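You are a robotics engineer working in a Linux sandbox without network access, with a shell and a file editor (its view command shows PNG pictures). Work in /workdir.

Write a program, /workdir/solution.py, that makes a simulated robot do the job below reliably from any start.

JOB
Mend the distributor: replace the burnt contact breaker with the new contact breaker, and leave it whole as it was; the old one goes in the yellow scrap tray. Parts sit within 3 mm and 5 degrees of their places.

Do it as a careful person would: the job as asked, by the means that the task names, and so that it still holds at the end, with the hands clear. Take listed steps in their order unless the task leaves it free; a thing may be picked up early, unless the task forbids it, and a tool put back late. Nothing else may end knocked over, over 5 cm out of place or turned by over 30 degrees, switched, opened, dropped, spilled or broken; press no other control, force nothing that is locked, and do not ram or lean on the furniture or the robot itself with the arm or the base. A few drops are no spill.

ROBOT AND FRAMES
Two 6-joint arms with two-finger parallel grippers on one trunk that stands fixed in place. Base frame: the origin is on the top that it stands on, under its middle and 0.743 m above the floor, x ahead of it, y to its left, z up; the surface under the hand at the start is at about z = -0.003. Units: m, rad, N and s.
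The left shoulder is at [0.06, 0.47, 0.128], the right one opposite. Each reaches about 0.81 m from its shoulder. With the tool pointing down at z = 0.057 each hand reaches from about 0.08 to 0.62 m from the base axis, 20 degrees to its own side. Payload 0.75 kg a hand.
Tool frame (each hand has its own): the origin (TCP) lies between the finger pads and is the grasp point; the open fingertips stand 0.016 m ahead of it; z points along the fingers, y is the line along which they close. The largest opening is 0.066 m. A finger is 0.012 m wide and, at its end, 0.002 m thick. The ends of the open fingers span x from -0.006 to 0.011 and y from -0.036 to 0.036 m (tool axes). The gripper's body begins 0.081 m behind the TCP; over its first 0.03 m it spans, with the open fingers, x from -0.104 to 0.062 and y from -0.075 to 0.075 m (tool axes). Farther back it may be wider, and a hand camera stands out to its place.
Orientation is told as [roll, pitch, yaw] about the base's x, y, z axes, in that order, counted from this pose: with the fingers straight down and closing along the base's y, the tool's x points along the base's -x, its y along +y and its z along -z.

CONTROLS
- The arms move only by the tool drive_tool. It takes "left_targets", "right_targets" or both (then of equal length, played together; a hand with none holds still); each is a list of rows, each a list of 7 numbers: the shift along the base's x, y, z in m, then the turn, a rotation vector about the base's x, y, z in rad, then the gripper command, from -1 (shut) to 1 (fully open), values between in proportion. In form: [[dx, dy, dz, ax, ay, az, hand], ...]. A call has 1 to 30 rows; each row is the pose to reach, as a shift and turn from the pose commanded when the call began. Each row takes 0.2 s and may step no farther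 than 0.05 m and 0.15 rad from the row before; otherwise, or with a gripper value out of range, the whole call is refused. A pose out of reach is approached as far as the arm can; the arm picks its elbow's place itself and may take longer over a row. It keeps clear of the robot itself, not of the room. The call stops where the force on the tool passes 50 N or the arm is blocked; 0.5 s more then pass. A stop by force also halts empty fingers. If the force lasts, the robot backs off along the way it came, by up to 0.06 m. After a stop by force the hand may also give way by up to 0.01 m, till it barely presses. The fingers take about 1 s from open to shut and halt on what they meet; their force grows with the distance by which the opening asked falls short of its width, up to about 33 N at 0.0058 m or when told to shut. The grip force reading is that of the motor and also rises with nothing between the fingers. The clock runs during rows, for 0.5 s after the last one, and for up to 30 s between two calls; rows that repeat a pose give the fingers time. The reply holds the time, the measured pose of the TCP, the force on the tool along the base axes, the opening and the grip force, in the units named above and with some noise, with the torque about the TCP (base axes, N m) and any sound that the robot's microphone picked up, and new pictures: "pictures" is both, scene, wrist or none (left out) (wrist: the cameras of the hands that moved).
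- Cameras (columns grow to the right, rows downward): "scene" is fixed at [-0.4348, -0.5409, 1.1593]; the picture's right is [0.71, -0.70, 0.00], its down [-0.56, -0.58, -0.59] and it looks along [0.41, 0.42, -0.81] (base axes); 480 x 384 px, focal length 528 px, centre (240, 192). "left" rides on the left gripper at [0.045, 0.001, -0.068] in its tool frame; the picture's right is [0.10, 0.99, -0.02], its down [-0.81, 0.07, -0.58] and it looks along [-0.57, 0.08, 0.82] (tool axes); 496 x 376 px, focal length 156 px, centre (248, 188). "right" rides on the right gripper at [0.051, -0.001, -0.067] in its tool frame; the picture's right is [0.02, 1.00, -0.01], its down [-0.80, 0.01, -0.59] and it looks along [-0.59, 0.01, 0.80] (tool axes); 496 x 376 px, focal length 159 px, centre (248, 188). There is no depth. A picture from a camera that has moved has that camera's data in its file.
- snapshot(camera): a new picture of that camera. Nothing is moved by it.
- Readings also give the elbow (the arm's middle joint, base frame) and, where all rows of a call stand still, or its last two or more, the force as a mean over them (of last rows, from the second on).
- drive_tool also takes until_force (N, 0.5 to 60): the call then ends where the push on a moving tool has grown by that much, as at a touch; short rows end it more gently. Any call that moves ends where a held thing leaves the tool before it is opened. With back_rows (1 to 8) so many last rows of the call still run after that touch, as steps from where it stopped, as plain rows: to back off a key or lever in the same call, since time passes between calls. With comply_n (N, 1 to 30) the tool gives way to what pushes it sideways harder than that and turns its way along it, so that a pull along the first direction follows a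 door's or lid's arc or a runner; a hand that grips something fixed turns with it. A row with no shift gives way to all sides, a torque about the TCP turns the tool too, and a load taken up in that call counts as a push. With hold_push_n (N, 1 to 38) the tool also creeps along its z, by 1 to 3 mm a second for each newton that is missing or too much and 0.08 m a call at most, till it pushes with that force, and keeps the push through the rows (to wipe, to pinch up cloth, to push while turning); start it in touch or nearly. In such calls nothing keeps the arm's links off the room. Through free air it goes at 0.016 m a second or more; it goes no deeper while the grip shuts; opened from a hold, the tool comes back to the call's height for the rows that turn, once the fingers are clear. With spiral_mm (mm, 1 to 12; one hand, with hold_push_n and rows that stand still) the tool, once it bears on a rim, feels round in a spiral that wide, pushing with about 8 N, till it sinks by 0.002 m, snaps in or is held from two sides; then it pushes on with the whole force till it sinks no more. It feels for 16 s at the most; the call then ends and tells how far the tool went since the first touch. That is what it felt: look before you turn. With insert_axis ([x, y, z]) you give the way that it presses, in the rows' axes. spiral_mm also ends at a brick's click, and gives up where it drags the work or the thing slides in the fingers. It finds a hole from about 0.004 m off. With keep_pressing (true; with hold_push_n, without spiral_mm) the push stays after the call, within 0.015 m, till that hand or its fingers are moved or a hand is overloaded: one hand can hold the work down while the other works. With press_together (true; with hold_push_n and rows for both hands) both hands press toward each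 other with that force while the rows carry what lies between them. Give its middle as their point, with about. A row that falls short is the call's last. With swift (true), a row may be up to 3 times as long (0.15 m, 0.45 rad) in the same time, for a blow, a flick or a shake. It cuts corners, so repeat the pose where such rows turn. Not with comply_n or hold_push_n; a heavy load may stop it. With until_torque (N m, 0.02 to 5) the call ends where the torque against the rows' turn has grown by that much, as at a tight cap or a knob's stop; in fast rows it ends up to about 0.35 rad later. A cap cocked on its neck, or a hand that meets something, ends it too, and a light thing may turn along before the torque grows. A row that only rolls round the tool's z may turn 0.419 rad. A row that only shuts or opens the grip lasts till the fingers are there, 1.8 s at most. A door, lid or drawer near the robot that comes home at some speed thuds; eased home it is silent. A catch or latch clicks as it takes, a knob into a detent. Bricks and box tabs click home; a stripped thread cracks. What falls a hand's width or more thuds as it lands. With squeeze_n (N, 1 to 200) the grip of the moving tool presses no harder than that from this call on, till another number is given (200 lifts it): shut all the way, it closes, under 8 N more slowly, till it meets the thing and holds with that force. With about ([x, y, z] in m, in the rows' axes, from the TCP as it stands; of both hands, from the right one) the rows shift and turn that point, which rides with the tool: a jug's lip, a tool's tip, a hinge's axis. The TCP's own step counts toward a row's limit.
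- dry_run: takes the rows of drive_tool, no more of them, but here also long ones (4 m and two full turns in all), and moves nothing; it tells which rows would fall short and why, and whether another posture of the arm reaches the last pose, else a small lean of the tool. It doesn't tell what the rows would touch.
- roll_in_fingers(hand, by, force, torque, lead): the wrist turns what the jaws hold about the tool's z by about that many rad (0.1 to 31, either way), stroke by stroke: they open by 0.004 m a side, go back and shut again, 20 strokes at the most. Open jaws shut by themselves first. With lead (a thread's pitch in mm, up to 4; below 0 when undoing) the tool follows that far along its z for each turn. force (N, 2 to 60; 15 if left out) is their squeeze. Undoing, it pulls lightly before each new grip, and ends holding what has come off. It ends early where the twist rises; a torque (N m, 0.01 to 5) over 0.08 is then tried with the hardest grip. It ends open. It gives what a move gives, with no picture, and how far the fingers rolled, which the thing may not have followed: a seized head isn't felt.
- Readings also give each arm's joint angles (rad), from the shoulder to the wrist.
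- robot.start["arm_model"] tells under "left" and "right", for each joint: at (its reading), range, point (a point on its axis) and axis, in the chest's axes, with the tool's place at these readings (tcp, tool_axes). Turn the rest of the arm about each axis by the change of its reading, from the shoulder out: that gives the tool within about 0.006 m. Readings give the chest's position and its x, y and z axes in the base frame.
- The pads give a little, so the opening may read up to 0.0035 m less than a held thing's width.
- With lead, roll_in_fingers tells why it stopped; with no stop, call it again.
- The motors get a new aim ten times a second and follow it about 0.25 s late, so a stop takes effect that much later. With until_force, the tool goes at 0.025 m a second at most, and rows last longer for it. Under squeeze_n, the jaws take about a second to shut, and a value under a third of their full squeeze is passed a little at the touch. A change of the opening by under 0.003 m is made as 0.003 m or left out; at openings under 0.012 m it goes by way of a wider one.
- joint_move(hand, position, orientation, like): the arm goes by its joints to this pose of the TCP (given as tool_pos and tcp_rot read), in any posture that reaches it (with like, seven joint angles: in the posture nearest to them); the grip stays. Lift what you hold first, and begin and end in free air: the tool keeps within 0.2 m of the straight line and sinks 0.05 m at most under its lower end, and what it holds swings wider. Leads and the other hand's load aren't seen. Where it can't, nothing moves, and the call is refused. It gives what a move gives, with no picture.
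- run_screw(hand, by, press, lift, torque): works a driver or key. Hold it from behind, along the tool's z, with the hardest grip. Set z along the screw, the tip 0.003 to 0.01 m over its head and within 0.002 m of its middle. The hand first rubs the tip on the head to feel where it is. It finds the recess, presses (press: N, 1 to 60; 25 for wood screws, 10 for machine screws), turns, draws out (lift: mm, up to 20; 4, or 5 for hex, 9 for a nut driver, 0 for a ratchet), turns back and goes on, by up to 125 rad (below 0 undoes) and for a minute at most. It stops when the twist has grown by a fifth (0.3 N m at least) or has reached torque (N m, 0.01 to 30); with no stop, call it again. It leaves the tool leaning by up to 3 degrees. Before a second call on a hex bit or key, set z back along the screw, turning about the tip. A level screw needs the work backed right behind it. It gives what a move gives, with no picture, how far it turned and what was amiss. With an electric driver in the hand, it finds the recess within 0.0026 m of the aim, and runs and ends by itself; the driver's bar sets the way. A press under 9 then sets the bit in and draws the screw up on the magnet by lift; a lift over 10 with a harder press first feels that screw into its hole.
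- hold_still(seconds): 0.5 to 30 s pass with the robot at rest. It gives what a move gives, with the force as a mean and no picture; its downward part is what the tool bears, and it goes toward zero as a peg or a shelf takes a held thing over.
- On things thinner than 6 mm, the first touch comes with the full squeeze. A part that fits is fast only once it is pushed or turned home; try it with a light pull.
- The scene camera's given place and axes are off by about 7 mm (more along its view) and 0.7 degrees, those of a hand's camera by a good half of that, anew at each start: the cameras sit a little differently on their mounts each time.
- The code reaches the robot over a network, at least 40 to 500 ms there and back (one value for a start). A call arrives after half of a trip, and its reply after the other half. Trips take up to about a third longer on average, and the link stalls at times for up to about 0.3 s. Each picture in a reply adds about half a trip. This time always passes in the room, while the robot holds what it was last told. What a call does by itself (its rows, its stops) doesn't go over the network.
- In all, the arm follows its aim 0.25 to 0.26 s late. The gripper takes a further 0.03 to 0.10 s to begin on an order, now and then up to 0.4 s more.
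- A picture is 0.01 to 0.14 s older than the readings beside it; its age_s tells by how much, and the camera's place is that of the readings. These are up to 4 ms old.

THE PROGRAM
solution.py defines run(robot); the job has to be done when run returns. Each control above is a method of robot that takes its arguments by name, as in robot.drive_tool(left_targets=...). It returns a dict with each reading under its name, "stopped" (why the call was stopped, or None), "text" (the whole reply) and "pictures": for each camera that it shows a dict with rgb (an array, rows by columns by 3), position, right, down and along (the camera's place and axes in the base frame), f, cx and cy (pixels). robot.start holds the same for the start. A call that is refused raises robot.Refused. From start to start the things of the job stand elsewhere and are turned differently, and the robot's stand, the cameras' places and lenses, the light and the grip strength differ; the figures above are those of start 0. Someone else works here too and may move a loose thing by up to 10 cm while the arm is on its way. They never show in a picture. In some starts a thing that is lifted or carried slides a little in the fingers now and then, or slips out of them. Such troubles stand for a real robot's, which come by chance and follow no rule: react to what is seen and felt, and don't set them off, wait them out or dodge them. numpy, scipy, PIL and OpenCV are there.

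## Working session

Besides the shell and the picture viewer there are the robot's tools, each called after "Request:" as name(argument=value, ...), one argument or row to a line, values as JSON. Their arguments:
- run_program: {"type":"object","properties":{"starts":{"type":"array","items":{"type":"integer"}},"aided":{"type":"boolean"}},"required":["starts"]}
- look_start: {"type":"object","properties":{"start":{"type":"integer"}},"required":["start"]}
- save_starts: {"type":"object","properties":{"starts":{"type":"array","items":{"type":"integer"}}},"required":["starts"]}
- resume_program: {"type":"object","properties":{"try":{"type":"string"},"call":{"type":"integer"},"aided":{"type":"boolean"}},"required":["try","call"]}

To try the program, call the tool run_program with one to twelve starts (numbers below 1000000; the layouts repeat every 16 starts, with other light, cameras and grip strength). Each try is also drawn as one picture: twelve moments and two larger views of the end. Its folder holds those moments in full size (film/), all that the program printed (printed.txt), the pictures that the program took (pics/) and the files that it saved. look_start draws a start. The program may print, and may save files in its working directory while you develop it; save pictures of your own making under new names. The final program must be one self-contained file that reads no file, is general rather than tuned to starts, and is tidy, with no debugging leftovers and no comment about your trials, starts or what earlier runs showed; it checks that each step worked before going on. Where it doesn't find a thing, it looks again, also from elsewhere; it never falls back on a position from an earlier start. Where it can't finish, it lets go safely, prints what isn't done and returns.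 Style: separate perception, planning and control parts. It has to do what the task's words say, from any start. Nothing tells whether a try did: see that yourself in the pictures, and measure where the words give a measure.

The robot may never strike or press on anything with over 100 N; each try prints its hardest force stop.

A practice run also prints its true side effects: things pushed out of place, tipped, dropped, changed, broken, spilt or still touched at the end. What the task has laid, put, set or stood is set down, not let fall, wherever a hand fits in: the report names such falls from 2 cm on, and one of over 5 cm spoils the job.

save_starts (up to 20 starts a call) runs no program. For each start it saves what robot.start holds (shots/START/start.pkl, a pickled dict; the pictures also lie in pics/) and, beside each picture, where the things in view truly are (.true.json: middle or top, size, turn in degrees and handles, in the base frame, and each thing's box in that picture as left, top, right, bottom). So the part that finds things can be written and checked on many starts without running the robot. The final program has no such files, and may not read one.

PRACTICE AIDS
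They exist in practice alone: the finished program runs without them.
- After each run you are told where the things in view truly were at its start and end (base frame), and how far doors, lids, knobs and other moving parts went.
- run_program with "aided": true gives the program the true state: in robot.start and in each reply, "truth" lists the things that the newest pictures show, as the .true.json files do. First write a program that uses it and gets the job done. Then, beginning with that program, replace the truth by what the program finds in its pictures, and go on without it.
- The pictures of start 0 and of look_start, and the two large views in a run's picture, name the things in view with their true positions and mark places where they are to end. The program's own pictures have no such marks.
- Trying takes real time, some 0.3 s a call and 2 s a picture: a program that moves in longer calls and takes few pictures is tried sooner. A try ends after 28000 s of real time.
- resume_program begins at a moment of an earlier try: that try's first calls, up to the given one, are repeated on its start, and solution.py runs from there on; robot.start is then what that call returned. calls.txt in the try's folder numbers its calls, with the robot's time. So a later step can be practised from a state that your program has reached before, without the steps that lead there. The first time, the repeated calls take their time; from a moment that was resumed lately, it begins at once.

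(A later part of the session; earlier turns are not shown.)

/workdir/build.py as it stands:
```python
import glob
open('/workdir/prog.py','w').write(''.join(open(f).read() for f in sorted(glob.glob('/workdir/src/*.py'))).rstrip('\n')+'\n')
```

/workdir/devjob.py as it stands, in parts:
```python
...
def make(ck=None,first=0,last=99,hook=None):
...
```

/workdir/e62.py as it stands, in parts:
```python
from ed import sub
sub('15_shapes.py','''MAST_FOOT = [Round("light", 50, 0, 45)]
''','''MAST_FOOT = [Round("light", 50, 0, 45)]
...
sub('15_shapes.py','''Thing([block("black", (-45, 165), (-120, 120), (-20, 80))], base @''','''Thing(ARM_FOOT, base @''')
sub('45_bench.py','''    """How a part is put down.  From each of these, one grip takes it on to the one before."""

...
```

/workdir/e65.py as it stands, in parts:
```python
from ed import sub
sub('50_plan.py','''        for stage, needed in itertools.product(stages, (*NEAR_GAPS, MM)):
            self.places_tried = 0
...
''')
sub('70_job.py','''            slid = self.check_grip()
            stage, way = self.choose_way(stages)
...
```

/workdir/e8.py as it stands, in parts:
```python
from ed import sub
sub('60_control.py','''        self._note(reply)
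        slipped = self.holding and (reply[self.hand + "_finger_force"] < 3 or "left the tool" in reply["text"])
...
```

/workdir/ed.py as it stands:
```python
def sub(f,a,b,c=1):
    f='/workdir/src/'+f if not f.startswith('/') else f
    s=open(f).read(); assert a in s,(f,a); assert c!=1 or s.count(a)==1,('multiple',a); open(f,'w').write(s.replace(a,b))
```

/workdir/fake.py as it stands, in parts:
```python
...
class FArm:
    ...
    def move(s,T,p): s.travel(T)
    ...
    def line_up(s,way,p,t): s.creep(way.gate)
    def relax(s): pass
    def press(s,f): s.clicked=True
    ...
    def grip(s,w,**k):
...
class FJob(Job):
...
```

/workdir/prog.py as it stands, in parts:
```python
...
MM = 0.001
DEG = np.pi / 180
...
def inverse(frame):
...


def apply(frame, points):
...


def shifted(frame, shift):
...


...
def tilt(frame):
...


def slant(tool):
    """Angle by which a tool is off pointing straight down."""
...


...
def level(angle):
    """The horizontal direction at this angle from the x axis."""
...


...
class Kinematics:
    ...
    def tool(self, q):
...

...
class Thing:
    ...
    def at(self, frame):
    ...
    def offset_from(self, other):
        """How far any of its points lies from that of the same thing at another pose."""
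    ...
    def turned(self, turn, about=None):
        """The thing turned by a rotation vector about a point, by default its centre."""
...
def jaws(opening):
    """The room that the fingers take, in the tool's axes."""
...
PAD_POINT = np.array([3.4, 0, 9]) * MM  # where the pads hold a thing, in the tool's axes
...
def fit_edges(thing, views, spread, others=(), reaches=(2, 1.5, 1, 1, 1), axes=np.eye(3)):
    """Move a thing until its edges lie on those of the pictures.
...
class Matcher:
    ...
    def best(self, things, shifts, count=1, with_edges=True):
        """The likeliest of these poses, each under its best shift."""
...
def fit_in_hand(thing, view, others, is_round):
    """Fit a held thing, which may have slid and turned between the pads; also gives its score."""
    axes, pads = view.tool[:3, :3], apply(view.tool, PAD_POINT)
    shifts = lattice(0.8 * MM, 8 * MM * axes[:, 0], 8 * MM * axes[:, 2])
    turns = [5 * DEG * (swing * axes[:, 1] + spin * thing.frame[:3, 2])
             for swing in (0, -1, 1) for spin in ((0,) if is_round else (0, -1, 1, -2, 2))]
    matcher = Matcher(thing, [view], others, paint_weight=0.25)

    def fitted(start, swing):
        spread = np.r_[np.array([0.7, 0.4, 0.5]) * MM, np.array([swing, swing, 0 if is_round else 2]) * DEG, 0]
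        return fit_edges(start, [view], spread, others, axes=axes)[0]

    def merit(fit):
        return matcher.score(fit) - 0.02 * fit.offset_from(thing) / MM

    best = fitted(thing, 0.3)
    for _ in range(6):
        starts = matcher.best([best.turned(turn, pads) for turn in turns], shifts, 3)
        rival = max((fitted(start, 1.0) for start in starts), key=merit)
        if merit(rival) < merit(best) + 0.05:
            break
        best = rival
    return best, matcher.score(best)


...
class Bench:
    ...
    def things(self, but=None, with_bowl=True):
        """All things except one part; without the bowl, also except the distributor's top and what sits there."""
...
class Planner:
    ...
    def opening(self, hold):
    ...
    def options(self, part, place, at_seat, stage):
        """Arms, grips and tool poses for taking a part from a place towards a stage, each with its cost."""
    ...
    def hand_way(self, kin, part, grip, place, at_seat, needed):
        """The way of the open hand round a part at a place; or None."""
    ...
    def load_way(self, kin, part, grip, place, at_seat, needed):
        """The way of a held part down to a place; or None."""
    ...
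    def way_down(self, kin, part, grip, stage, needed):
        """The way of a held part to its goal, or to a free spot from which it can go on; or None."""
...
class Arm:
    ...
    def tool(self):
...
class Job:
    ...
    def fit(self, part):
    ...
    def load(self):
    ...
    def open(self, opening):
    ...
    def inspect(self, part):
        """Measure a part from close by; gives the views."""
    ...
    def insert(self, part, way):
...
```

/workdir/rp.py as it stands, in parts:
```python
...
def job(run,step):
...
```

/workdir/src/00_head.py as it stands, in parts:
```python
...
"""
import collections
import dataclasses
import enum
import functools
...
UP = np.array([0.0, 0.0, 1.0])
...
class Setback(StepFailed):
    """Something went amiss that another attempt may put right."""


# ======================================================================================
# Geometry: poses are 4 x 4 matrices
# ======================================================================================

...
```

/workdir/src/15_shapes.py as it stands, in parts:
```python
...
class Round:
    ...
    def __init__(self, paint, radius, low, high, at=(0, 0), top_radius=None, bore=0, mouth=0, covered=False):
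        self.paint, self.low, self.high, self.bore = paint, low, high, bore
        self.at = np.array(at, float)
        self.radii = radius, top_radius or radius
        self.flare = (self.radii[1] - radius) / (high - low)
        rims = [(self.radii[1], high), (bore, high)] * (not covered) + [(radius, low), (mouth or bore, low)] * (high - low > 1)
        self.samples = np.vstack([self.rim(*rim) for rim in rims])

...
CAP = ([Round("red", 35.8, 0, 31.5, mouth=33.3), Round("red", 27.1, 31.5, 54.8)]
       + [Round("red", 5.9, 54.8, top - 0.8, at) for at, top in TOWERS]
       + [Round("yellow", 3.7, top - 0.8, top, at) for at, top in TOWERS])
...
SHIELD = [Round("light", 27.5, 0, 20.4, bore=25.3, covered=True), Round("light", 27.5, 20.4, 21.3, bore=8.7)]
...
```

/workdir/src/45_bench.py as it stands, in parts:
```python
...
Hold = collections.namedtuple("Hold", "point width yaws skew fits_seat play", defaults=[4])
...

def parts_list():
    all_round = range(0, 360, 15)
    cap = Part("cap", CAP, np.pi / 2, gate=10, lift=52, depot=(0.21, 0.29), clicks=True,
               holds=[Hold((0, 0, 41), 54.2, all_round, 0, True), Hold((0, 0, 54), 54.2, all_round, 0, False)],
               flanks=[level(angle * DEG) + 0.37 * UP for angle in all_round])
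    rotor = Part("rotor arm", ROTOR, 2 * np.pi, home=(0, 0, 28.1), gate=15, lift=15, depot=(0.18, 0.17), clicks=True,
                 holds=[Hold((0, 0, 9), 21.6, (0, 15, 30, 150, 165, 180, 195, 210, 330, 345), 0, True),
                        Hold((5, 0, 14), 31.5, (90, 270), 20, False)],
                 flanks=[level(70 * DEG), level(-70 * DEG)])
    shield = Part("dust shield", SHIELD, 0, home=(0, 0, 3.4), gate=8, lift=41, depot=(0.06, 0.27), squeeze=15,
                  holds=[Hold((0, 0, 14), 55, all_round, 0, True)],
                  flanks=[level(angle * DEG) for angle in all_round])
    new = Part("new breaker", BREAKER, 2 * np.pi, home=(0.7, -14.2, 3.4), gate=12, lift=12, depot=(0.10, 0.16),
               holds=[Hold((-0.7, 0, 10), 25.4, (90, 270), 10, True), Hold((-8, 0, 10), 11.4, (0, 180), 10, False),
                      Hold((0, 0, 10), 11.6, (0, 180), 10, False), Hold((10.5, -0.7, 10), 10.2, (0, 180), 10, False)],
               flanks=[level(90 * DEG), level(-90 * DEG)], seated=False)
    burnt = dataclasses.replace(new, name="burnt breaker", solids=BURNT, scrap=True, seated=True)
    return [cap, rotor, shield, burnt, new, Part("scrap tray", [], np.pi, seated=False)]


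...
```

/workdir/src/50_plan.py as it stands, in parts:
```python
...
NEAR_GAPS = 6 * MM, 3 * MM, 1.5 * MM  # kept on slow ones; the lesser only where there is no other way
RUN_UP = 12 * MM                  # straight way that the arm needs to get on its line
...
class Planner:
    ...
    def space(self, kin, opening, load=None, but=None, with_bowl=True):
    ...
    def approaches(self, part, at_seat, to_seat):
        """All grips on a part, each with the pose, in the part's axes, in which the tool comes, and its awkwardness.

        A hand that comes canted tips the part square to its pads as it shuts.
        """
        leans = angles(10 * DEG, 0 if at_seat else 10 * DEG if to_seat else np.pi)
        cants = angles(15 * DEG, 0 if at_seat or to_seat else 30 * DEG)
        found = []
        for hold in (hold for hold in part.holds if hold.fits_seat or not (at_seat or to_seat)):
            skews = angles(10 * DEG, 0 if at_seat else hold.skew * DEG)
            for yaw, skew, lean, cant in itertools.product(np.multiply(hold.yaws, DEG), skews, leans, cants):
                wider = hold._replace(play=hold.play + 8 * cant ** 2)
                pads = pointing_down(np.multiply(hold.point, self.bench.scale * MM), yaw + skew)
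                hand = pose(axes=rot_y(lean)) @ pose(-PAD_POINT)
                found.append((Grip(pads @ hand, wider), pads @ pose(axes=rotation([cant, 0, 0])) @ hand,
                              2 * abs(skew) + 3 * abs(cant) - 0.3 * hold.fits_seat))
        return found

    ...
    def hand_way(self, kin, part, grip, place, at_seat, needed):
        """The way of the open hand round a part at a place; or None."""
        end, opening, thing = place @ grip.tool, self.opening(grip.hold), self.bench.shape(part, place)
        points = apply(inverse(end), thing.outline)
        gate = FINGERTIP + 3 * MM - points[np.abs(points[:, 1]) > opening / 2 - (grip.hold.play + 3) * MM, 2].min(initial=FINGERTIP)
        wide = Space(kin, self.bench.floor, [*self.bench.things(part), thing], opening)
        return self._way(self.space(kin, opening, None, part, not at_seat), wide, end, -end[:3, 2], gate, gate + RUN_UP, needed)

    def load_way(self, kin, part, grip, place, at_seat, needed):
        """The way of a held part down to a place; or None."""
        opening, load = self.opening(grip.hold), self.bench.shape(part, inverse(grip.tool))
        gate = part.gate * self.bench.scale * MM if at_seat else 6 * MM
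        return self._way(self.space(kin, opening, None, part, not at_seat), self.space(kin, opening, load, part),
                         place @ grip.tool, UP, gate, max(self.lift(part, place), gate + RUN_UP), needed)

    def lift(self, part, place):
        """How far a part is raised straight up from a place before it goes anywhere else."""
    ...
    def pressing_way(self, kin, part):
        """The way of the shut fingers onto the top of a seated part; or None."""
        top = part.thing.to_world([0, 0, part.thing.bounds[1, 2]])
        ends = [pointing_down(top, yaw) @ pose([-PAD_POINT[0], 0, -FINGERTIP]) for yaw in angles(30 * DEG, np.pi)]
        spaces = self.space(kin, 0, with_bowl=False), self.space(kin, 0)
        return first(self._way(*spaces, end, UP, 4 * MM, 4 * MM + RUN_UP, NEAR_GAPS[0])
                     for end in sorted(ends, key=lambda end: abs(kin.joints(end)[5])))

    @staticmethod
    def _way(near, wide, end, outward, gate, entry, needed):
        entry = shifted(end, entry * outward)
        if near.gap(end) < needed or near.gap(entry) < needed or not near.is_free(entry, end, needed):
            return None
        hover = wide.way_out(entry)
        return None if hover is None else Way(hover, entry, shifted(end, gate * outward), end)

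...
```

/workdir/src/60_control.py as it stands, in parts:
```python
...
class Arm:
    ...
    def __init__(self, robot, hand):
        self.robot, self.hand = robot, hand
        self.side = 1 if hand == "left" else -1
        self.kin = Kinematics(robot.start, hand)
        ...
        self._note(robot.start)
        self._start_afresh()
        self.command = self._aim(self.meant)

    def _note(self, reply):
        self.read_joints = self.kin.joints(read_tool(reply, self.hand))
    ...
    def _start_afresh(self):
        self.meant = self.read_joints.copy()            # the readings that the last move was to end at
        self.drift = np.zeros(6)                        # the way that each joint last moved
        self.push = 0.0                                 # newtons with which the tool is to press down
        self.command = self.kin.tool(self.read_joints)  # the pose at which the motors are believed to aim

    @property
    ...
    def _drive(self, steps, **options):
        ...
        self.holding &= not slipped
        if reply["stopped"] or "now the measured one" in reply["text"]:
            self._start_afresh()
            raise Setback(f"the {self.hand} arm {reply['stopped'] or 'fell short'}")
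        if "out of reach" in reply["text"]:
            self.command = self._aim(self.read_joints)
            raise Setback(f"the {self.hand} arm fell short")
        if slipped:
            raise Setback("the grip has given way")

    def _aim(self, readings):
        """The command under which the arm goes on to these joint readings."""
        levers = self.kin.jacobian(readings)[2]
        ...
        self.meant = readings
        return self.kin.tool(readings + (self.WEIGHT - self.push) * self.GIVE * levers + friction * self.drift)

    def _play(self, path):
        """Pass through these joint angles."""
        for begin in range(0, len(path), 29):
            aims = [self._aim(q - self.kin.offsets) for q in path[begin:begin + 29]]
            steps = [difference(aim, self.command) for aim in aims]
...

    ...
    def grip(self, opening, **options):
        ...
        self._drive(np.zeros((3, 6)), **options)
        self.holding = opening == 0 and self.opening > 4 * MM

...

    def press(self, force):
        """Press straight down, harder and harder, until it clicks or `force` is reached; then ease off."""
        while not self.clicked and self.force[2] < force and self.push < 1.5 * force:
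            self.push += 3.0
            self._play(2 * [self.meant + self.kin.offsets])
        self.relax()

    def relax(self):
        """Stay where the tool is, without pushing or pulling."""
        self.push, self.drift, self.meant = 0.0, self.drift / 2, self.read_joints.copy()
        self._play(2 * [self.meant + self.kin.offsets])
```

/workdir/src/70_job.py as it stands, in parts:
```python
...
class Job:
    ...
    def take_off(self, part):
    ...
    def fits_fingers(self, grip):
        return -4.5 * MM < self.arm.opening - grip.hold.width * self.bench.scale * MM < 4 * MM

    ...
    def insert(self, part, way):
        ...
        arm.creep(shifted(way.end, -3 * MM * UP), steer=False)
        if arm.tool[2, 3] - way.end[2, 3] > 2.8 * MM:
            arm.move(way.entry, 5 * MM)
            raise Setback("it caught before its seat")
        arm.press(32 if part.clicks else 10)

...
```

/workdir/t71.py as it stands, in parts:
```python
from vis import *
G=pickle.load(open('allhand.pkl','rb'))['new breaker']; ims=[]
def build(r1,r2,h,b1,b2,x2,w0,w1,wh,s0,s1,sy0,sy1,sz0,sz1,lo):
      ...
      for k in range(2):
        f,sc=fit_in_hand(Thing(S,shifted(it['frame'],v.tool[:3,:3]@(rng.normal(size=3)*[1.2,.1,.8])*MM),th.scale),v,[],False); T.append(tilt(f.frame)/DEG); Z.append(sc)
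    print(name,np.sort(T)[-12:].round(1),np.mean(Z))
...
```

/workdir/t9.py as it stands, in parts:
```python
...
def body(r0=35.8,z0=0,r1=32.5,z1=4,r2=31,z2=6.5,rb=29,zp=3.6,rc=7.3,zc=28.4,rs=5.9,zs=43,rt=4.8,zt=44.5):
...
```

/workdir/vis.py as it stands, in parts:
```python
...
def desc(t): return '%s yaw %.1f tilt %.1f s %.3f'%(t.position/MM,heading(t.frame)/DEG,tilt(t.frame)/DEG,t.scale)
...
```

View /workdir/view/a.png

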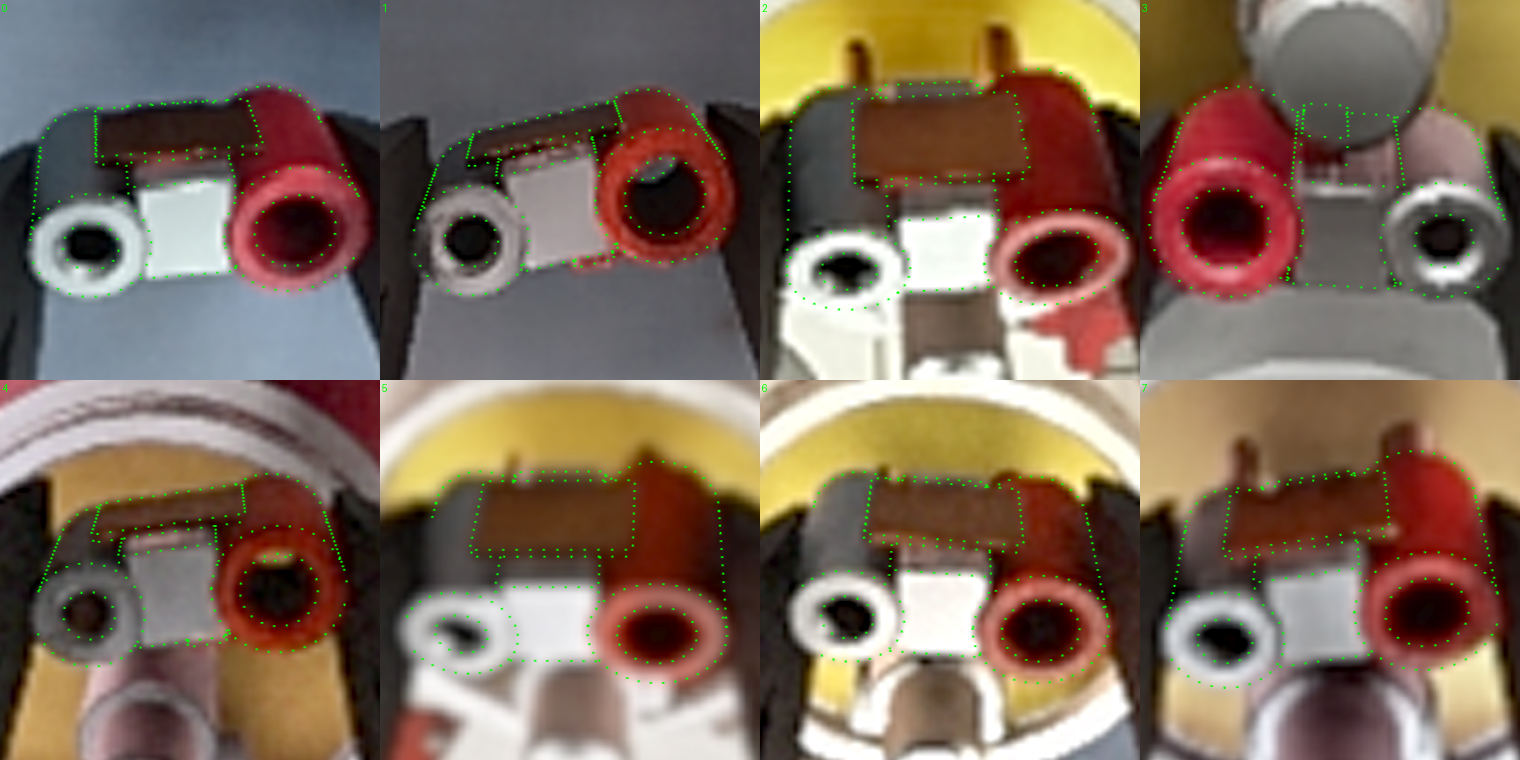

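```bash
cd /workdir && cat > t72.py <<'E'
from vis import *
import inspect,prog
G=pickle.load(open('allhand.pkl','rb'))['new breaker']
src=inspect.getsource(fit_in_hand)
for pen in(0,.015,.03):
    s=src.replace("- 0.02 * fit.offset_from(thing) / MM","- 0.02 * fit.offset_from(thing) / MM - %g * tilt(inverse(thing.frame) @ fit.frame) / DEG"%pen)
    s=s.replace("starts = matcher.best([best.turned(turn, pads) for turn in turns], shifts, 3)","starts = matcher.best([best.turned(turn, pads) for turn in turns], shifts, 3)+matcher.best([best.turned(turn, pads) for turn in turns[:5]], shifts)") if pen else s
    ns=dict(prog.__dict__); exec(s,ns); rng=np.random.default_rng(0); R={0:[],7:[],-7:[],15:[]}
    for run,n,v,th,tl,t in G:
        up,_=fit_edges(th,[v],np.r_[2*MM,.3*MM,3*MM,0,0,2*DEG,0],axes=v.tool[:3,:3])
        for sw in (0,0,7,-7,15):
            g=up.at(shifted(up.frame,v.tool[:3,:3]@(rng.normal(size=3)*[1.2,.1,.8])*MM)).turned(sw*DEG*v.tool[:3,1],apply(v.tool,PAD_POINT))
            f,sc=ns['fit_in_hand'](g,v,[],False); R[sw].append(tilt(f.frame)/DEG)
    print(pen,{k:'%d/%d >3, %d >6'%(np.sum(np.array(x)>3),len(x),np.sum(np.array(x)>6)) for k,x in R.items()},flush=True)
E
time python t72.py
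```

```text
0 {0: '5/58 >3, 0 >6', 7: '9/29 >3, 2 >6', -7: '2/29 >3, 1 >6', 15: '11/29 >3, 8 >6'}
0.015 {0: '2/58 >3, 0 >6', 7: '6/29 >3, 4 >6', -7: '5/29 >3, 3 >6', 15: '20/29 >3, 19 >6'}
0.03 {0: '0/58 >3, 0 >6', 7: '13/29 >3, 11 >6', -7: '14/29 >3, 11 >6', 15: '28/29 >3, 28 >6'}
real	2m24.504s
user	2m33.698s
sys	0m4.723s
```

```bash
cd /workdir && cat > t73.py <<'E'
import dev,glob,os,numpy as np
np.set_printoptions(precision=1,suppress=True,floatmode='fixed',linewidth=200)
for d in sorted(glob.glob('runs/0[123]*_start*')):
    run=os.path.basename(d)
    if not os.path.exists(d+'/log.pk') or not os.path.exists(d+'/out.txt') or 'measured one' not in open(d+'/out.txt').read(): continue
    L=dev.load(run); c=0
    for i,(n,name,k,r) in enumerate(L):
        if name=='drive_tool' and 'now the measured one' in r['text']:
            h='left' if 'left_targets' in k else 'right'
            nx=next(((kk,rr) for _,nn,kk,rr in L[i+1:] if nn=='drive_tool' and h+'_targets' in kk),None)
            if not nx: continue
            c+=1
            if c>2: break
            print(run,n,str(r['stopped'])[28:70],'F',np.array(r[h+'_contact_force']),'next cmd',np.array(nx[0][h+'_targets'][-1][:3])*1e3,'moved',(np.array(nx[1][h+'_tool_pos'])-r[h+'_tool_pos'])*1e3,'F',np.array(nx[1][h+'_contact_force']))
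E
python t73.py | cut -c1-220
```

```text
019_start7 102 : the held thing left the tool; the comman F [0.0 1.3 0.2] next cmd [ 96.6 250.7 128.8] moved [24.9 60.3 38.3] F [ 0.1  0.9 -0.5]
019_start7 103 : the held thing left the tool; the comman F [ 0.1  0.9 -0.5] next cmd [ 71.7 190.4  90.4] moved [ 72.7 187.6  92.8] F [ 2.1 -3.2  1.9]
030_start23 248 : the held thing left the tool; the comman F [ 0.1 -0.8  0.7] next cmd [0.0 0.0 0.0] moved [-0.1  0.0  0.0] F [ 0.1 -1.6  0.9]
030_start25 503 : the force on the tool passed its limit a F [-2.8  1.8 -0.4] next cmd [-54.3  35.8 220.7] moved [-51.1  33.2 217.2] F [ 0.8 -0.3 -3.6]
031_start104 116 : the held thing left the tool; the comman F [ 1.2 -0.8  0.5] next cmd [0.0 0.0 0.0] moved [0.1 0.1 0.0] F [ 0.3 -0.3  1.0]
032_start106 119 ): it sank and bears again, or is held fro F [0.1 0.0 0.3] next cmd [0.0 0.0 0.0] moved [0.0 0.0 0.0] F [ 0.0 -0.5  0.2]
032_start106 147 ): it sank and bears again, or is held fro F [0.6 2.4 0.6] next cmd [0.0 0.0 0.0] moved [0.0 0.0 0.0] F [-0.5  1.7  0.8]
```

```bash
cd /workdir && python - <<'E'
from ed import sub
sub('00_head.py','import collections\n','import collections\nimport contextlib\n')
sub('00_head.py','''    """Something went amiss that another attempt may put right."""
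''','''    """Something went amiss that another attempt may put right."""


class CutShort(Setback):
    """A move ended before its last row was reached."""
''')
sub('60_control.py','''        self._start_afresh()
        self.command = self._aim(self.meant)

''','''        self._start_afresh()

''')
sub('60_control.py','''        self.meant = self.read_joints.copy()            # the readings that the last move was to end at
        self.drift = np.zeros(6)                        # the way that each joint last moved
        self.push = 0.0                                 # newtons with which the tool is to press down
        self.command = self.kin.tool(self.read_joints)  # the pose at which the motors are believed to aim
''','''        """Work out from the readings alone where the motors aim."""
        self.meant = self.read_joints.copy()  # the readings that the last move was to end at
        self.drift = np.zeros(6)              # the way that each joint last moved
        self.command = self._aim(self.meant, self.force[2])
''')
sub('60_control.py','''        if reply["stopped"] or "now the measured one" in reply["text"]:
            self._start_afresh()
            raise Setback(f"the {self.hand} arm {reply['stopped'] or 'fell short'}")
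        if "out of reach" in reply["text"]:
            self.command = self._aim(self.read_joints)
            raise Setback(f"the {self.hand} arm fell short")
        if slipped:
            raise Setback("the grip has given way")

    def _aim(self, readings):
        """The command under which the arm goes on to these joint readings."""''','''        cut_short = reply["stopped"] or "now the measured one" in reply["text"] or "out of reach" in reply["text"]
        if cut_short or "hold_push_n" in options:
            self._start_afresh()
        if slipped:
            raise Setback("the grip has given way")
        if cut_short:
            raise CutShort(f"the {self.hand} arm {reply['stopped'] or 'fell short'}")

    def _aim(self, readings, push):
        """The command under which the arm goes on to these joint readings, and pushes down with this force."""''')
sub('60_control.py','(self.WEIGHT - self.push)','(self.WEIGHT - push)')
sub('60_control.py','def _play(self, path):','def _play(self, path, push=0.0):')
sub('60_control.py','self._aim(q - self.kin.offsets) for','self._aim(q - self.kin.offsets, push) for')
sub('60_control.py','''        while not self.clicked and self.force[2] < force and self.push < 1.5 * force:
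            self.push += 3.0
            self._play(2 * [self.meant + self.kin.offsets])
        self.relax()
''','''        for push in np.arange(3, 1.5 * force + 3, 3):
            if self.clicked or self.force[2] >= force:
                break
            self._play(2 * [self.meant + self.kin.offsets], push)
        self.relax()
''')
sub('60_control.py','''        self.push, self.drift, self.meant = 0.0, self.drift / 2, self.read_joints.copy()''','''        self.drift, self.meant = self.drift / 2, self.read_joints.copy()''')
sub('60_control.py','''    def press(self, force):''','''    def seek(self):
        """Feel round under a light push until what is held sinks into its seat."""
        self.relax()
        with contextlib.suppress(CutShort):
            self._drive(np.zeros((3, 6)), hold_push_n=8, spiral_mm=4, insert_axis=[0, 0, -1])

    def press(self, force):''')
sub('70_job.py','''        if arm.tool[2, 3] - way.end[2, 3] > 2.8 * MM:
            arm.move(way.entry, 5 * MM)
            raise Setback("it caught before its seat")
        arm.press''','''        for seeks_left in (2, 1, 0):
            if arm.tool[2, 3] - way.end[2, 3] < 2.8 * MM or arm.clicked:
                break
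            if not seeks_left:
                arm.move(way.entry, 5 * MM)
                raise Setback("it caught before its seat")
            arm.seek()
        arm.press''')
# slanted entry
sub('50_plan.py','''        return self._way(self.space(kin, opening, None, part, not at_seat), wide, end, -end[:3, 2], gate, gate + RUN_UP, needed)''',
'''        near, back = self.space(kin, opening, None, part, not at_seat), -end[:3, 2]
        return self._way(near, wide, end, gate * back, (gate + RUN_UP) * back, needed)''')
sub('50_plan.py','''        return self._way(self.space(kin, opening, None, part, not at_seat), self.space(kin, opening, load, part),
                         place @ grip.tool, UP, gate, max(self.lift(part, place), gate + RUN_UP), needed)''',
'''        clear_of_shaft = at_seat * 0.17 * (place[:3, 3] - self.bench.body.position) * [1, 1, 0]
        entry = max(self.lift(part, place), gate + RUN_UP) * UP + clear_of_shaft
        return self._way(self.space(kin, opening, None, part, not at_seat), self.space(kin, opening, load, part),
                         place @ grip.tool, gate * UP, entry, needed)''')
sub('50_plan.py','''end, UP, 4 * MM, 4 * MM + RUN_UP, NEAR_GAPS[0])''','''end, 4 * MM * UP, (4 * MM + RUN_UP) * UP, NEAR_GAPS[0])''')
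sub('50_plan.py','''    def _way(near, wide, end, outward, gate, entry, needed):
        entry = shifted(end, entry * outward)''','''    def _way(near, wide, end, gate, entry, needed):
        """The way whose gate and entry lie by these shifts from its end; or None."""
        entry = shifted(end, entry)''')
sub('50_plan.py','shifted(end, gate * outward), end)','shifted(end, gate), end)')
E
python build.py; sed -i 's/for n in(.creep.,.press.,.relax.)/for n in("creep","press","relax","seek")/' devjob.py; grep -n 'traced(n)' devjob.py; sed -i 's/    def relax(s): pass/    def relax(s): pass\n    def seek(s): pass/' fake.py; (time python fake.py | cut -c1-60 ) 2>&1 | tail -22; python fake.py 2>&1 | grep -c FAILED
```

```text
48:for n in("creep","press","relax","seek"): traced(n)
32 21s fast 10.9 m in 109, slow 1.16 cap[l w54 l0 r6 h16]>1(
33 18s fast 10.3 m in 115, slow 1.15 cap[l w54 l0 r-2 h16]>1
    !! views 2
34 27s fast 10.3 m in 113, slow 1.17 cap[l w54 l0 r7 h16]>1(
35 20s fast 11.4 m in 120, slow 1.10 cap[l w54 l0 r7 h0]>1(1
36 29s fast 11.3 m in 118, slow 1.32 cap[l w54 l0 r-7 h0]>1(
37 23s fast 11.5 m in 126, slow 1.21 cap[l w54 l0 r6 h16]>1(
38 43s fast 12.2 m in 133, slow 1.29 cap[l w54 l0 r-4 h16]>1
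39 24s fast 11.7 m in 127, slow 1.12 cap[l w54 l0 r6 h0]>1(1
40 22s fast 10.5 m in 114, slow 1.16 cap[l w54 l0 r-5 h16]>1
41 23s fast 10.5 m in 120, slow 1.19 cap[l w54 l0 r-3 h16]>1
42 20s fast 10.8 m in 120, slow 1.13 cap[l w54 l0 r7 h16]>1(
43 20s fast 9.9 m in 116, slow 1.16 cap[l w54 l0 r-7 h16]>1(
45 23s fast 10.5 m in 123, slow 1.19 cap[l w54 l0 r1 h16]>1(
46 22s fast 11.3 m in 122, slow 1.14 cap[l w54 l0 r-4 h16]>1
47 23s fast 10.6 m in 116, slow 1.16 cap[l w54 l0 r-1 h16]>1
44 37s fast 12.1 m in 133, slow 1.28 cap[l w54 l0 r0 h16]>1(

real	6m37.146s
user	6m58.215s
sys	0m0.549s
Still running in the background as job /tmp/bash_jobs.1000/33869abb9269 (pid 10870).
```

```bash
cd /workdir && cat t59.py; timeout 500 python t59.py | cut -c1-200 | tail; ./lg 031_start104 95 400 | cut -c1-220 | tail -22
```

```text
from fake import *
K=pickle.load(open('kins.pkl','rb')); B=list(benches())
def case(seed):
    rng=np.random.default_rng(seed); n,arms,b=B[rng.integers(16)]; ks,mast=K[list(K)[rng.integers(len(K))]]; b.mounts=robot_mounts(mast)
    for p in b.parts[:4]: p.thing=None; p.seated=False
    while 1:
        p=np.array([rng.uniform(0,.22),rng.uniform(-.22,.22)]); d=lambda t:np.hypot(*(t.outline[:,:2]-p).T).min()/MM; t=b.standing(b.breaker,p,rng.uniform(0,7))
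        sl=np.array([np.hypot(*(p-mast[:2,3]))/MM-74,d(b.stand[0])-14,d(b.stand[2])-20,d(b.tray.thing)-25,d(b.leaflet)-35])
        if 0<sl.min()<15 and min(o.gap(t.outline) for o in b.things(b.breaker))>.002: break
    b.breaker.thing=t; return b,Planner(b,ks),'%d L%d %s yaw %.0f slack %s'%(seed,n%16,(p/MM).round(),heading(t.frame)/DEG,sl.round().astype(int))
if __name__=='__main__':
  for seed in eval(sys.argv[1]):
    b,pl,s=case(seed); t0=time.time()
    for st in list(Stage)[:3]:
        r=pl.pick(b.breaker,b.breaker.thing.frame,False,st)
        if r: break
    print(s,'%.0fs'%(time.time()-t0),'%s w%.0f lean %.0f'%(st.name,r[1].hold.width,slant(r[2].end)/DEG) if r else 'NONE',flush=True)
#96    grip 0.0 -> 58.0 {'squeeze_n': 200}
   #98 t=216.5 drive_tool: heard: pop
#112   in hand: moved [-0.16  0.18 -0.21] [-0.11 -0.28  0.09] score 1.77 [129.63  78.96 143.93] yaw -89.6 tilt 0.2 TRUE [131.00  79.00 143.00] yaw -89.0 tilt 0 w 58.0
   #116 t=240.0 drive_tool: heard: thud | stopped in row 5 (left hand): the held thing left the tool; the commanded pose is now the measured one
#116 !!!! cap: the left arm stopped in row 5 (left hand): the held thing left the tool; the commanded pose is now the measured one; trying again
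#117    grip 66.0 -> 65.9 {}
#166   suspects cap 24 views [[129, 79, 86], [286, 358, -9], [136, 210, -9], [128, 16, -9]] TRUE [309.00 365.00 -31.00] yaw 170.0 tilt 111
#175   fallen cap 4 views [227.03  25.95 121.29] yaw -110.5 tilt 77.2 c [216.00 -13.47 130.62] score -1.51 cpu 31
#175   measure cap False [129.14  78.88  86.09] yaw -90.0 tilt 0.0 TRUE [309.00 365.00 -31.00] yaw 170.0 tilt 111
#184   fallen cap 4 views [315.35 402.31  39.66] yaw -101.4 tilt 109.4 c [308.82 363.27  25.69] score 2.86 cpu 20
#184   measure cap True [315.35 402.31  39.66] yaw -101.4 tilt 109.4 TRUE [309.00 365.00 -31.00] yaw 170.0 tilt 111
#194   fallen cap 4 views [315.34 402.39  40.39] yaw -100.3 tilt 110.9 c [309.14 363.65  25.44] score 2.80 cpu 19
#194   measure cap True [315.34 402.39  40.39] yaw -100.3 tilt 110.9 TRUE [309.00 365.00 -31.00] yaw 170.0 tilt 111
#194 !!!! Stopped: no hand gets at the cap. Not done: take off the cap, take off the rotor arm, take off the dust shield, put the burnt breaker in the tray, fit the new breaker, put the dust shield back, put the rotor arTraceback (most recent call last):
  File "/workdir/t59.py", line 12, in <module>
    for seed in eval(sys.argv[1]):
                     ~~~~~~~~^^^
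IndexError: list index out of range
```

```bash
cd /workdir && cat > t60.py <<'E'
import time,sys
from rp import *
from fake import FJob
j0=job(sys.argv[1],99); b=j0.bench
j=FJob(j0.arms,b); j.log=[]; t=time.time(); pl=j.planner; part=b.cap
print([round(o.gap(b.cap.thing.outline)/MM) for o in b.things(b.cap)], desc(b.leaflet), b.scale,b.floor,part.thing.lowest)
for st in list(Stage)[1:]:
    o=sorted(pl.options(part,part.thing.frame,False,st),key=lambda o:o[-1]); print(st.name,len(o))
    c=collections.Counter()
    for kin,grip,tool,cost in o[:60]:
        g=jaws(round(pl.opening(grip.hold),3)).gap(apply(inverse(tool),part.thing.outline)); ah=tool@inverse(grip.tool)
        if g<=MM: c['nofit %d'%grip.hold.point[2]]+=1; continue
        if not pl.hand_way(kin,part,grip,ah,False,1.5*MM): c['hand']+=1; continue
        if not pl.load_way(kin,part,grip,ah,False,1.5*MM): c['load']+=1; continue
        c['ok']+=1
        if c['ok']<3: pl.places_tried=0; print('  down',grip.hold.point,slant(tool)/DEG,bool(pl.way_down(kin,part,grip,st,1.5*MM)),pl.places_tried)
    print(c)
E
python t60.py 031_start104; python t60.py 030_start23
```

```text
[45, 45, 45, 45, 45, 45, 45, 14, 45, 45, 45, 45, 45, 45] [336.69  78.71  -8.57] yaw 0.3 tilt 0.0 s 1.000 1.0848255580940567 -0.008661561120827943 -0.00825014378797502
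STANDING 122
Counter({'hand': 38, 'nofit 41': 21, 'nofit 54': 1})
LYING 1511
Counter({'nofit 41': 41, 'nofit 54': 11, 'hand': 8})
OVERTURNED 834
Counter({'nofit 41': 37, 'nofit 54': 23})
ANYHOW 1665
Counter({'nofit 41': 41, 'nofit 54': 11, 'hand': 8})
[45, 45, 45, 45, 21, 41, 20, -6, 45, 45, 45, 45, 2, 45] [299.95  -7.42  -6.12] yaw -1.8 tilt 0.0 s 1.000 1.0738628746063437 -0.00463666450171385 -0.005151343758175608
STANDING 130
Counter({'hand': 30, 'nofit 41': 23, 'nofit 54': 7})
LYING 1864
Counter({'nofit 41': 37, 'nofit 54': 15, 'hand': 8})
OVERTURNED 484
Counter({'nofit 41': 36, 'nofit 54': 24})
ANYHOW 1875
Counter({'nofit 41': 37, 'nofit 54': 15, 'hand': 8})
```

View /workdir/runs/031_start104/film.png

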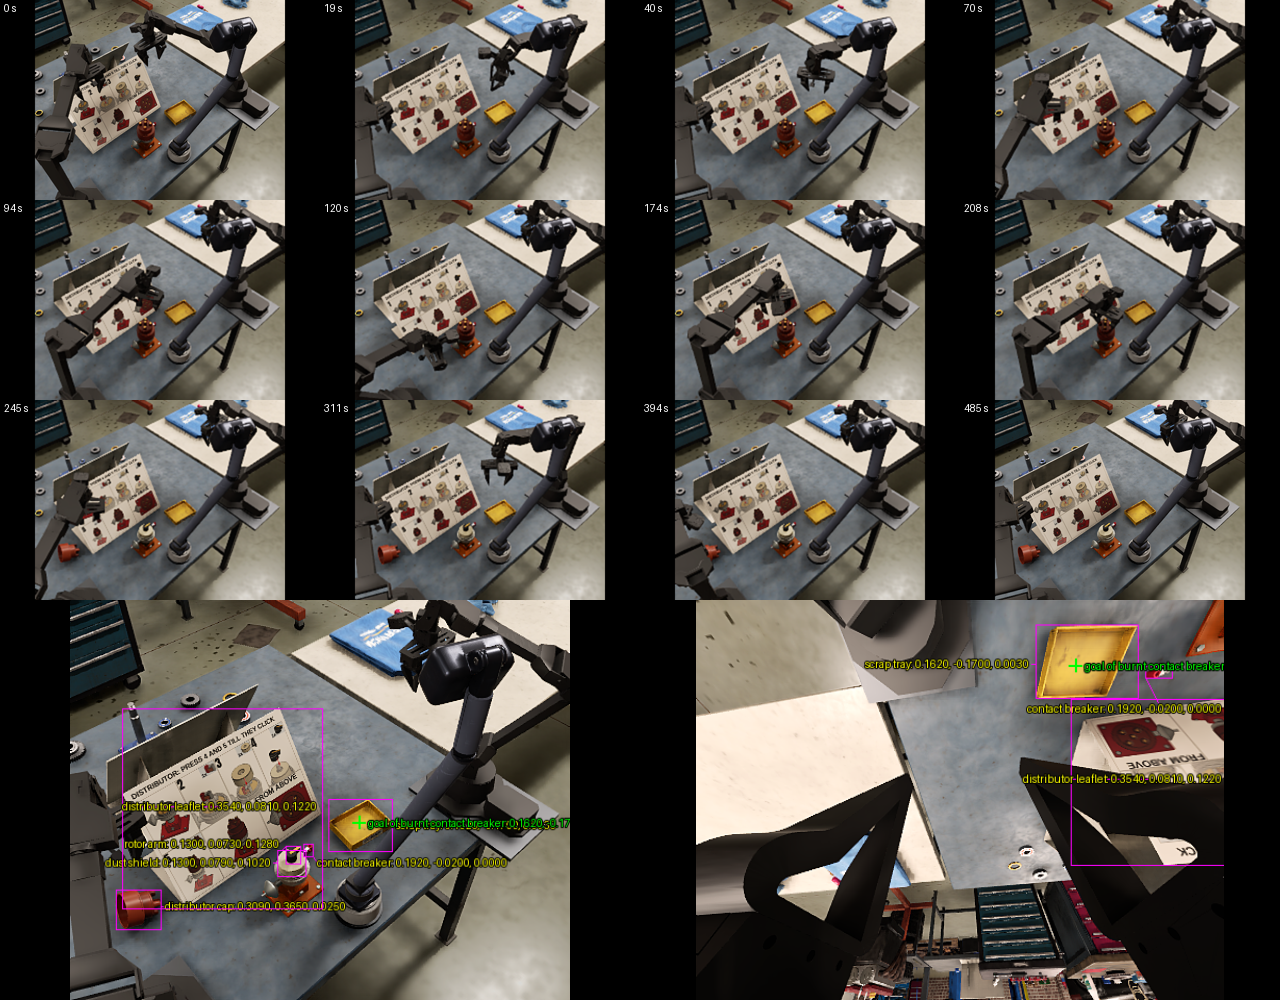

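```bash
cd /workdir && cat /tmp/bash_jobs.1000/33869abb9269/stdout | tail -1; grep -h 'grip 0.0 -> [0-3]\.' runs/0[23]*/out.txt | head -5; python - <<'E'
from ed import sub
sub('45_bench.py','''def parts_list():
    all_round = range(0, 360, 15)
''','''def wall_holds(cup):
    """Pinches all round the open rim of a cup."""
    outer, inner = cup.radii[0], cup.mouth
    return [Hold(tuple((outer + inner) / 2 * level(angle * DEG) + 6 * UP), outer - inner, (angle - 90, angle + 90),
                 0, False, 5) for angle in range(0, 360, 15)]


def parts_list():
    all_round = range(0, 360, 15)
''')
sub('45_bench.py','''               holds=[Hold((0, 0, 41), 54.2, all_round, 0, True), Hold((0, 0, 54), 54.2, all_round, 0, False)],''',
'''               holds=[Hold((0, 0, 41), 54.2, all_round, 0, True), Hold((0, 0, 54), 54.2, all_round, 0, False),
                      *wall_holds(CAP[0])],''')
sub('45_bench.py','''holds=[Hold((0, 0, 14), 55, all_round, 0, True)],''','''holds=[Hold((0, 0, 14), 55, all_round, 0, True), *wall_holds(SHIELD[0])],''')
sub('15_shapes.py','''        self.paint, self.low, self.high, self.bore = paint, low, high, bore
''','''        self.paint, self.low, self.high, self.bore, self.mouth = paint, low, high, bore, mouth or bore
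''')
sub('15_shapes.py','(mouth or bore, low)]','(self.mouth, low)]')
sub('50_plan.py','''2 * abs(skew) + 3 * abs(cant) - 0.3 * hold.fits_seat))''','''2 * abs(skew) + 3 * abs(cant) + 3 * (hold.width < 6) - 0.3 * hold.fits_seat))''')
sub('60_control.py','self.holding = opening == 0 and self.opening > 4 * MM','self.holding = opening == 0 and self.opening > MM')
sub('70_job.py','''        return -4.5 * MM < self.arm.opening - grip.hold.width * self.bench.scale * MM < 4 * MM''','''        width = grip.hold.width * self.bench.scale * MM
        return max(width - 4.5 * MM, MM) < self.arm.opening < width + 4 * MM''')
E
python build.py; cat > t60.py <<'E'
import time,sys
from rp import *
from fake import FJob
j0=job(sys.argv[1],99); b=j0.bench
for p,q in zip(b.parts,parts_list()): p.holds=q.holds
j=FJob(j0.arms,b); j.log=[]; t=time.time(); pl=j.planner; part=b.cap
try: j.take_off(b.cap)
except StepFailed as e: print(e)
print(''.join(j.log),time.time()-t)
E
python t60.py 031_start104; python t60.py 030_start23
```

```text
sys	0m0.549s
#620    grip 0.0 -> 0.0 {}
cap[l w2 l49 r-27 h0]>2(216,243 l50 r17 h0) cap[l w54 l58 r127 h0]>1(171,280 l60 r24 h0)  13.190870523452759
cap[l w2 l42 r-83 h0]>2(195,312 l40 r-21 h0) cap[l w54 l52 r-137 h8]>1(147,268 l60 r22 h0)  12.655503034591675
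```

```bash
cd /workdir; cat > exp1.py <<'E'
from prog import *
def hook(job,i):
    for p,q in zip(job.bench.parts,parts_list()): p.holds=q.holds
E
ck=$(cd runs; ls 031_start104/ck_*_s99.pkl); cat > solution.py <<E
import sys; sys.path.insert(0,'/workdir')
import devjob,exp1
run=devjob.make(ck='$ck',first=1,last=1,hook=exp1.hook)
E
cat solution.py; ls runs/030_start23/ck_*_s99.pkl
```

```text
import sys; sys.path.insert(0,'/workdir')
import devjob,exp1
run=devjob.make(ck='031_start104/ck_196_s99.pkl',first=1,last=1,hook=exp1.hook)
runs/030_start23/ck_330_s99.pkl
```

Request:
resume_program(
  try="031_start104",
  call=196,
  aided=true,
)

```text
start 104: the program ran to its end; ended at 846 s after 176 calls; force stops 0; side effects: none; picture: runs/033_start104/film.png
truly, at the start (base frame, m): contact breaker middle [0.192, -0.02, 0.0], turned 101.0 degrees; distributor cap middle [0.13, 0.079, 0.128], turned -90.0 degrees; yellow scrap tray top [0.162, -0.17, -0.005], turned -97.0 degrees; distributor leaflet middle [0.354, 0.081, 0.122], turned -90.0 degrees; scrap tray middle [0.162, -0.17, 0.003], turned -97.0 degrees; mainshaft leaflet middle [0.573, 0.06, 0.122], turned 90.0 degrees
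truly, at the end (base frame, m): contact breaker middle [0.192, -0.02, 0.0], turned 101.0 degrees; dust shield middle [0.13, 0.079, 0.102], turned -90.0 degrees; rotor arm middle [0.13, 0.073, 0.128], turned -90.0 degrees; distributor cap middle [0.18, 0.286, 0.033], turned -58.0 degrees; yellow scrap tray top [0.162, -0.17, -0.005], turned -97.0 degrees; scrap tray middle [0.162, -0.17, 0.003], turned -97.0 degrees; distributor leaflet middle [0.354, 0.081, 0.122], turned -90.0 degrees
#97 cap: the left arm fell short; trying again | #164 The distributor is mended. calls 176 t 846 real 302 s
```

```bash
cd /workdir && tail -1 /tmp/bash_jobs.1000/33869abb9269/stdout; ./lg 033_start104 0 200 | cut -c1-230
```

```text
0
#0 ===== 1 take off the cap t=485
#10   fallen cap 4 views [315.19 402.27  40.07] yaw -100.5 tilt 110.4 c [308.95 363.42  25.43] score 2.81 cpu 21
#10   measure cap True [315.19 402.27  40.07] yaw -100.5 tilt 110.4 TRUE [309.00 365.00 -31.00] yaw 170.0 tilt 111
#10   choose_grip cap L w 2.5 [281.03 410.57  40.22] yaw 65 lean 39 cpu 4.1
#11    grip 13.8 -> 13.6 {}
#31    grip 0.0 -> 6.4 {'squeeze_n': 200}
#40   in hand: moved [-6.38  0.19 -6.53] [-2.41  0.06 -4.90] score 0.98 [317.43 401.13  54.97] yaw -112.1 tilt 110.8 TRUE [306.00 362.00 -19.00] yaw 166.0 tilt 113 w 5.0
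#48   in hand: moved [-2.12 -0.23 -0.16] [ 3.15 -1.74 -1.82] score 1.87 [179.02 245.12  56.15] yaw 93.4 tilt 111.5 TRUE [176.00 283.00 -14.00] yaw 5.0 tilt 113 w 4.6
#50   in hand: moved [-0.07  0.00 -0.01] [-0.03 -0.26 -0.54] score 1.78 [178.78 245.13  57.93] yaw 90.4 tilt 110.7 TRUE [179.00 284.00 -12.00] yaw 2.0 tilt 112 w 4.6
#52   in hand: moved [ 0.05  0.10 -0.38] [-0.09 -0.28 -0.21] score 1.86 [179.09 243.86  65.42] yaw 90.5 tilt 110.2 TRUE [179.00 283.00  -4.00] yaw 2.0 tilt 111 w 4.6
#61    creep l -> False dir [ 0.01 -0.03 -1.00] miss [ 0.93 -0.60 12.70] [-0.03  0.30 -1.11] 26.0/2 19.7/2 17.0/2 14.1/2 13.3/8 12.7/17
#63    grip 13.8 -> 13.6 {}
#81    grip 66.0 -> 65.9 {}
#89   fallen cap 4 views [182.36 244.05  39.67] yaw 88.8 tilt 110.6 c [182.67 283.35  24.91] score 2.67 cpu 20
#89   measure cap True [182.36 244.05  39.67] yaw 88.8 tilt 110.6 TRUE [183.00 283.00 -30.00] yaw -1.0 tilt 111
#89   choose_grip cap L w 54.2 [185.63 303.51  27.02] yaw -97 lean 53 cpu 0.7
   #97 t=701.2 drive_tool: left hand out of reach, approached as far as the arm can: row 2 (row 2: the arm would meet the robot's body; short by 0.003 m and 0.0 rad)
#97    creep l -> exc dir [ 0.02 -0.02 -1.00] miss [-1.75  0.31  8.65] [-0.18  0.47 -0.06] 12.9/2 9.8/2 8.8/2 8.7/2
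#97 !!!! cap: the left arm fell short; trying again
#110   fallen cap 4 views [182.40 244.11  39.72] yaw 88.7 tilt 110.4 c [182.70 283.45  25.07] score 2.66 cpu 19
#110   measure cap True [182.40 244.11  39.72] yaw 88.7 tilt 110.4 TRUE [183.00 283.00 -30.00] yaw -1.0 tilt 111
#110   choose_grip cap L w 54.2 [184.62 294.78  27.04] yaw 83 lean 53 cpu 0.6
#132    grip 0.0 -> 58.2 {'squeeze_n': 200}
#141   in hand: moved [0.65 0.50 0.18] [2.09 1.64 1.58] score 2.39 [182.88 244.51  58.14] yaw 90.1 tilt 112.0 TRUE [184.00 284.00 -12.00] yaw 0.0 tilt 112 w 58.2
#146   in hand: moved [-0.75 -0.19  0.89] [-0.21 -0.27 -0.20] score 1.72 [180.60 285.88   9.45] yaw 30.0 tilt 0.5 TRUE [181.00 286.00   8.00] yaw -58.0 tilt 0 w 58.2
#151    creep l -> False dir [-0.05 -0.01 -1.00] miss [ 0.66  0.48 14.27] [ 0.55 -0.40 -0.48] 26.7/0 20.2/1 17.4/2 14.8/6 14.3/13
#153    grip 66.0 -> 65.9 {}
#164 !!!! The distributor is mended.
```

```bash
cd /workdir && python - <<'E'
from ed import sub
sub('45_bench.py','''    return [Hold(tuple((outer + inner) / 2 * level(angle * DEG) + 6 * UP), outer - inner, (angle - 90, angle + 90),
                 0, False, 5) for angle in range(0, 360, 15)]''','''    return [Hold(tuple(radius * level(angle * DEG) + 6 * UP), 4, (angle - 90, angle + 90), 0, False, 5)
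            for angle in range(0, 360, 15)]''')
sub('45_bench.py','''    outer, inner = cup.radii[0], cup.mouth
''','''    radius = (cup.radii[0] + cup.mouth) / 2
''')
E
python build.py; rm -f runs/02[0-9]_*/ck_*_s[1346789].pkl runs/03[0-3]_*/ck_*_s[1346789].pkl; cat > solution.py <<E
import sys; sys.path.insert(0,'/workdir')
import devjob
run=devjob.make()
E
df -h . | tail -1
```

```text
/dev/vda        252G   19G   63G  23% /
```

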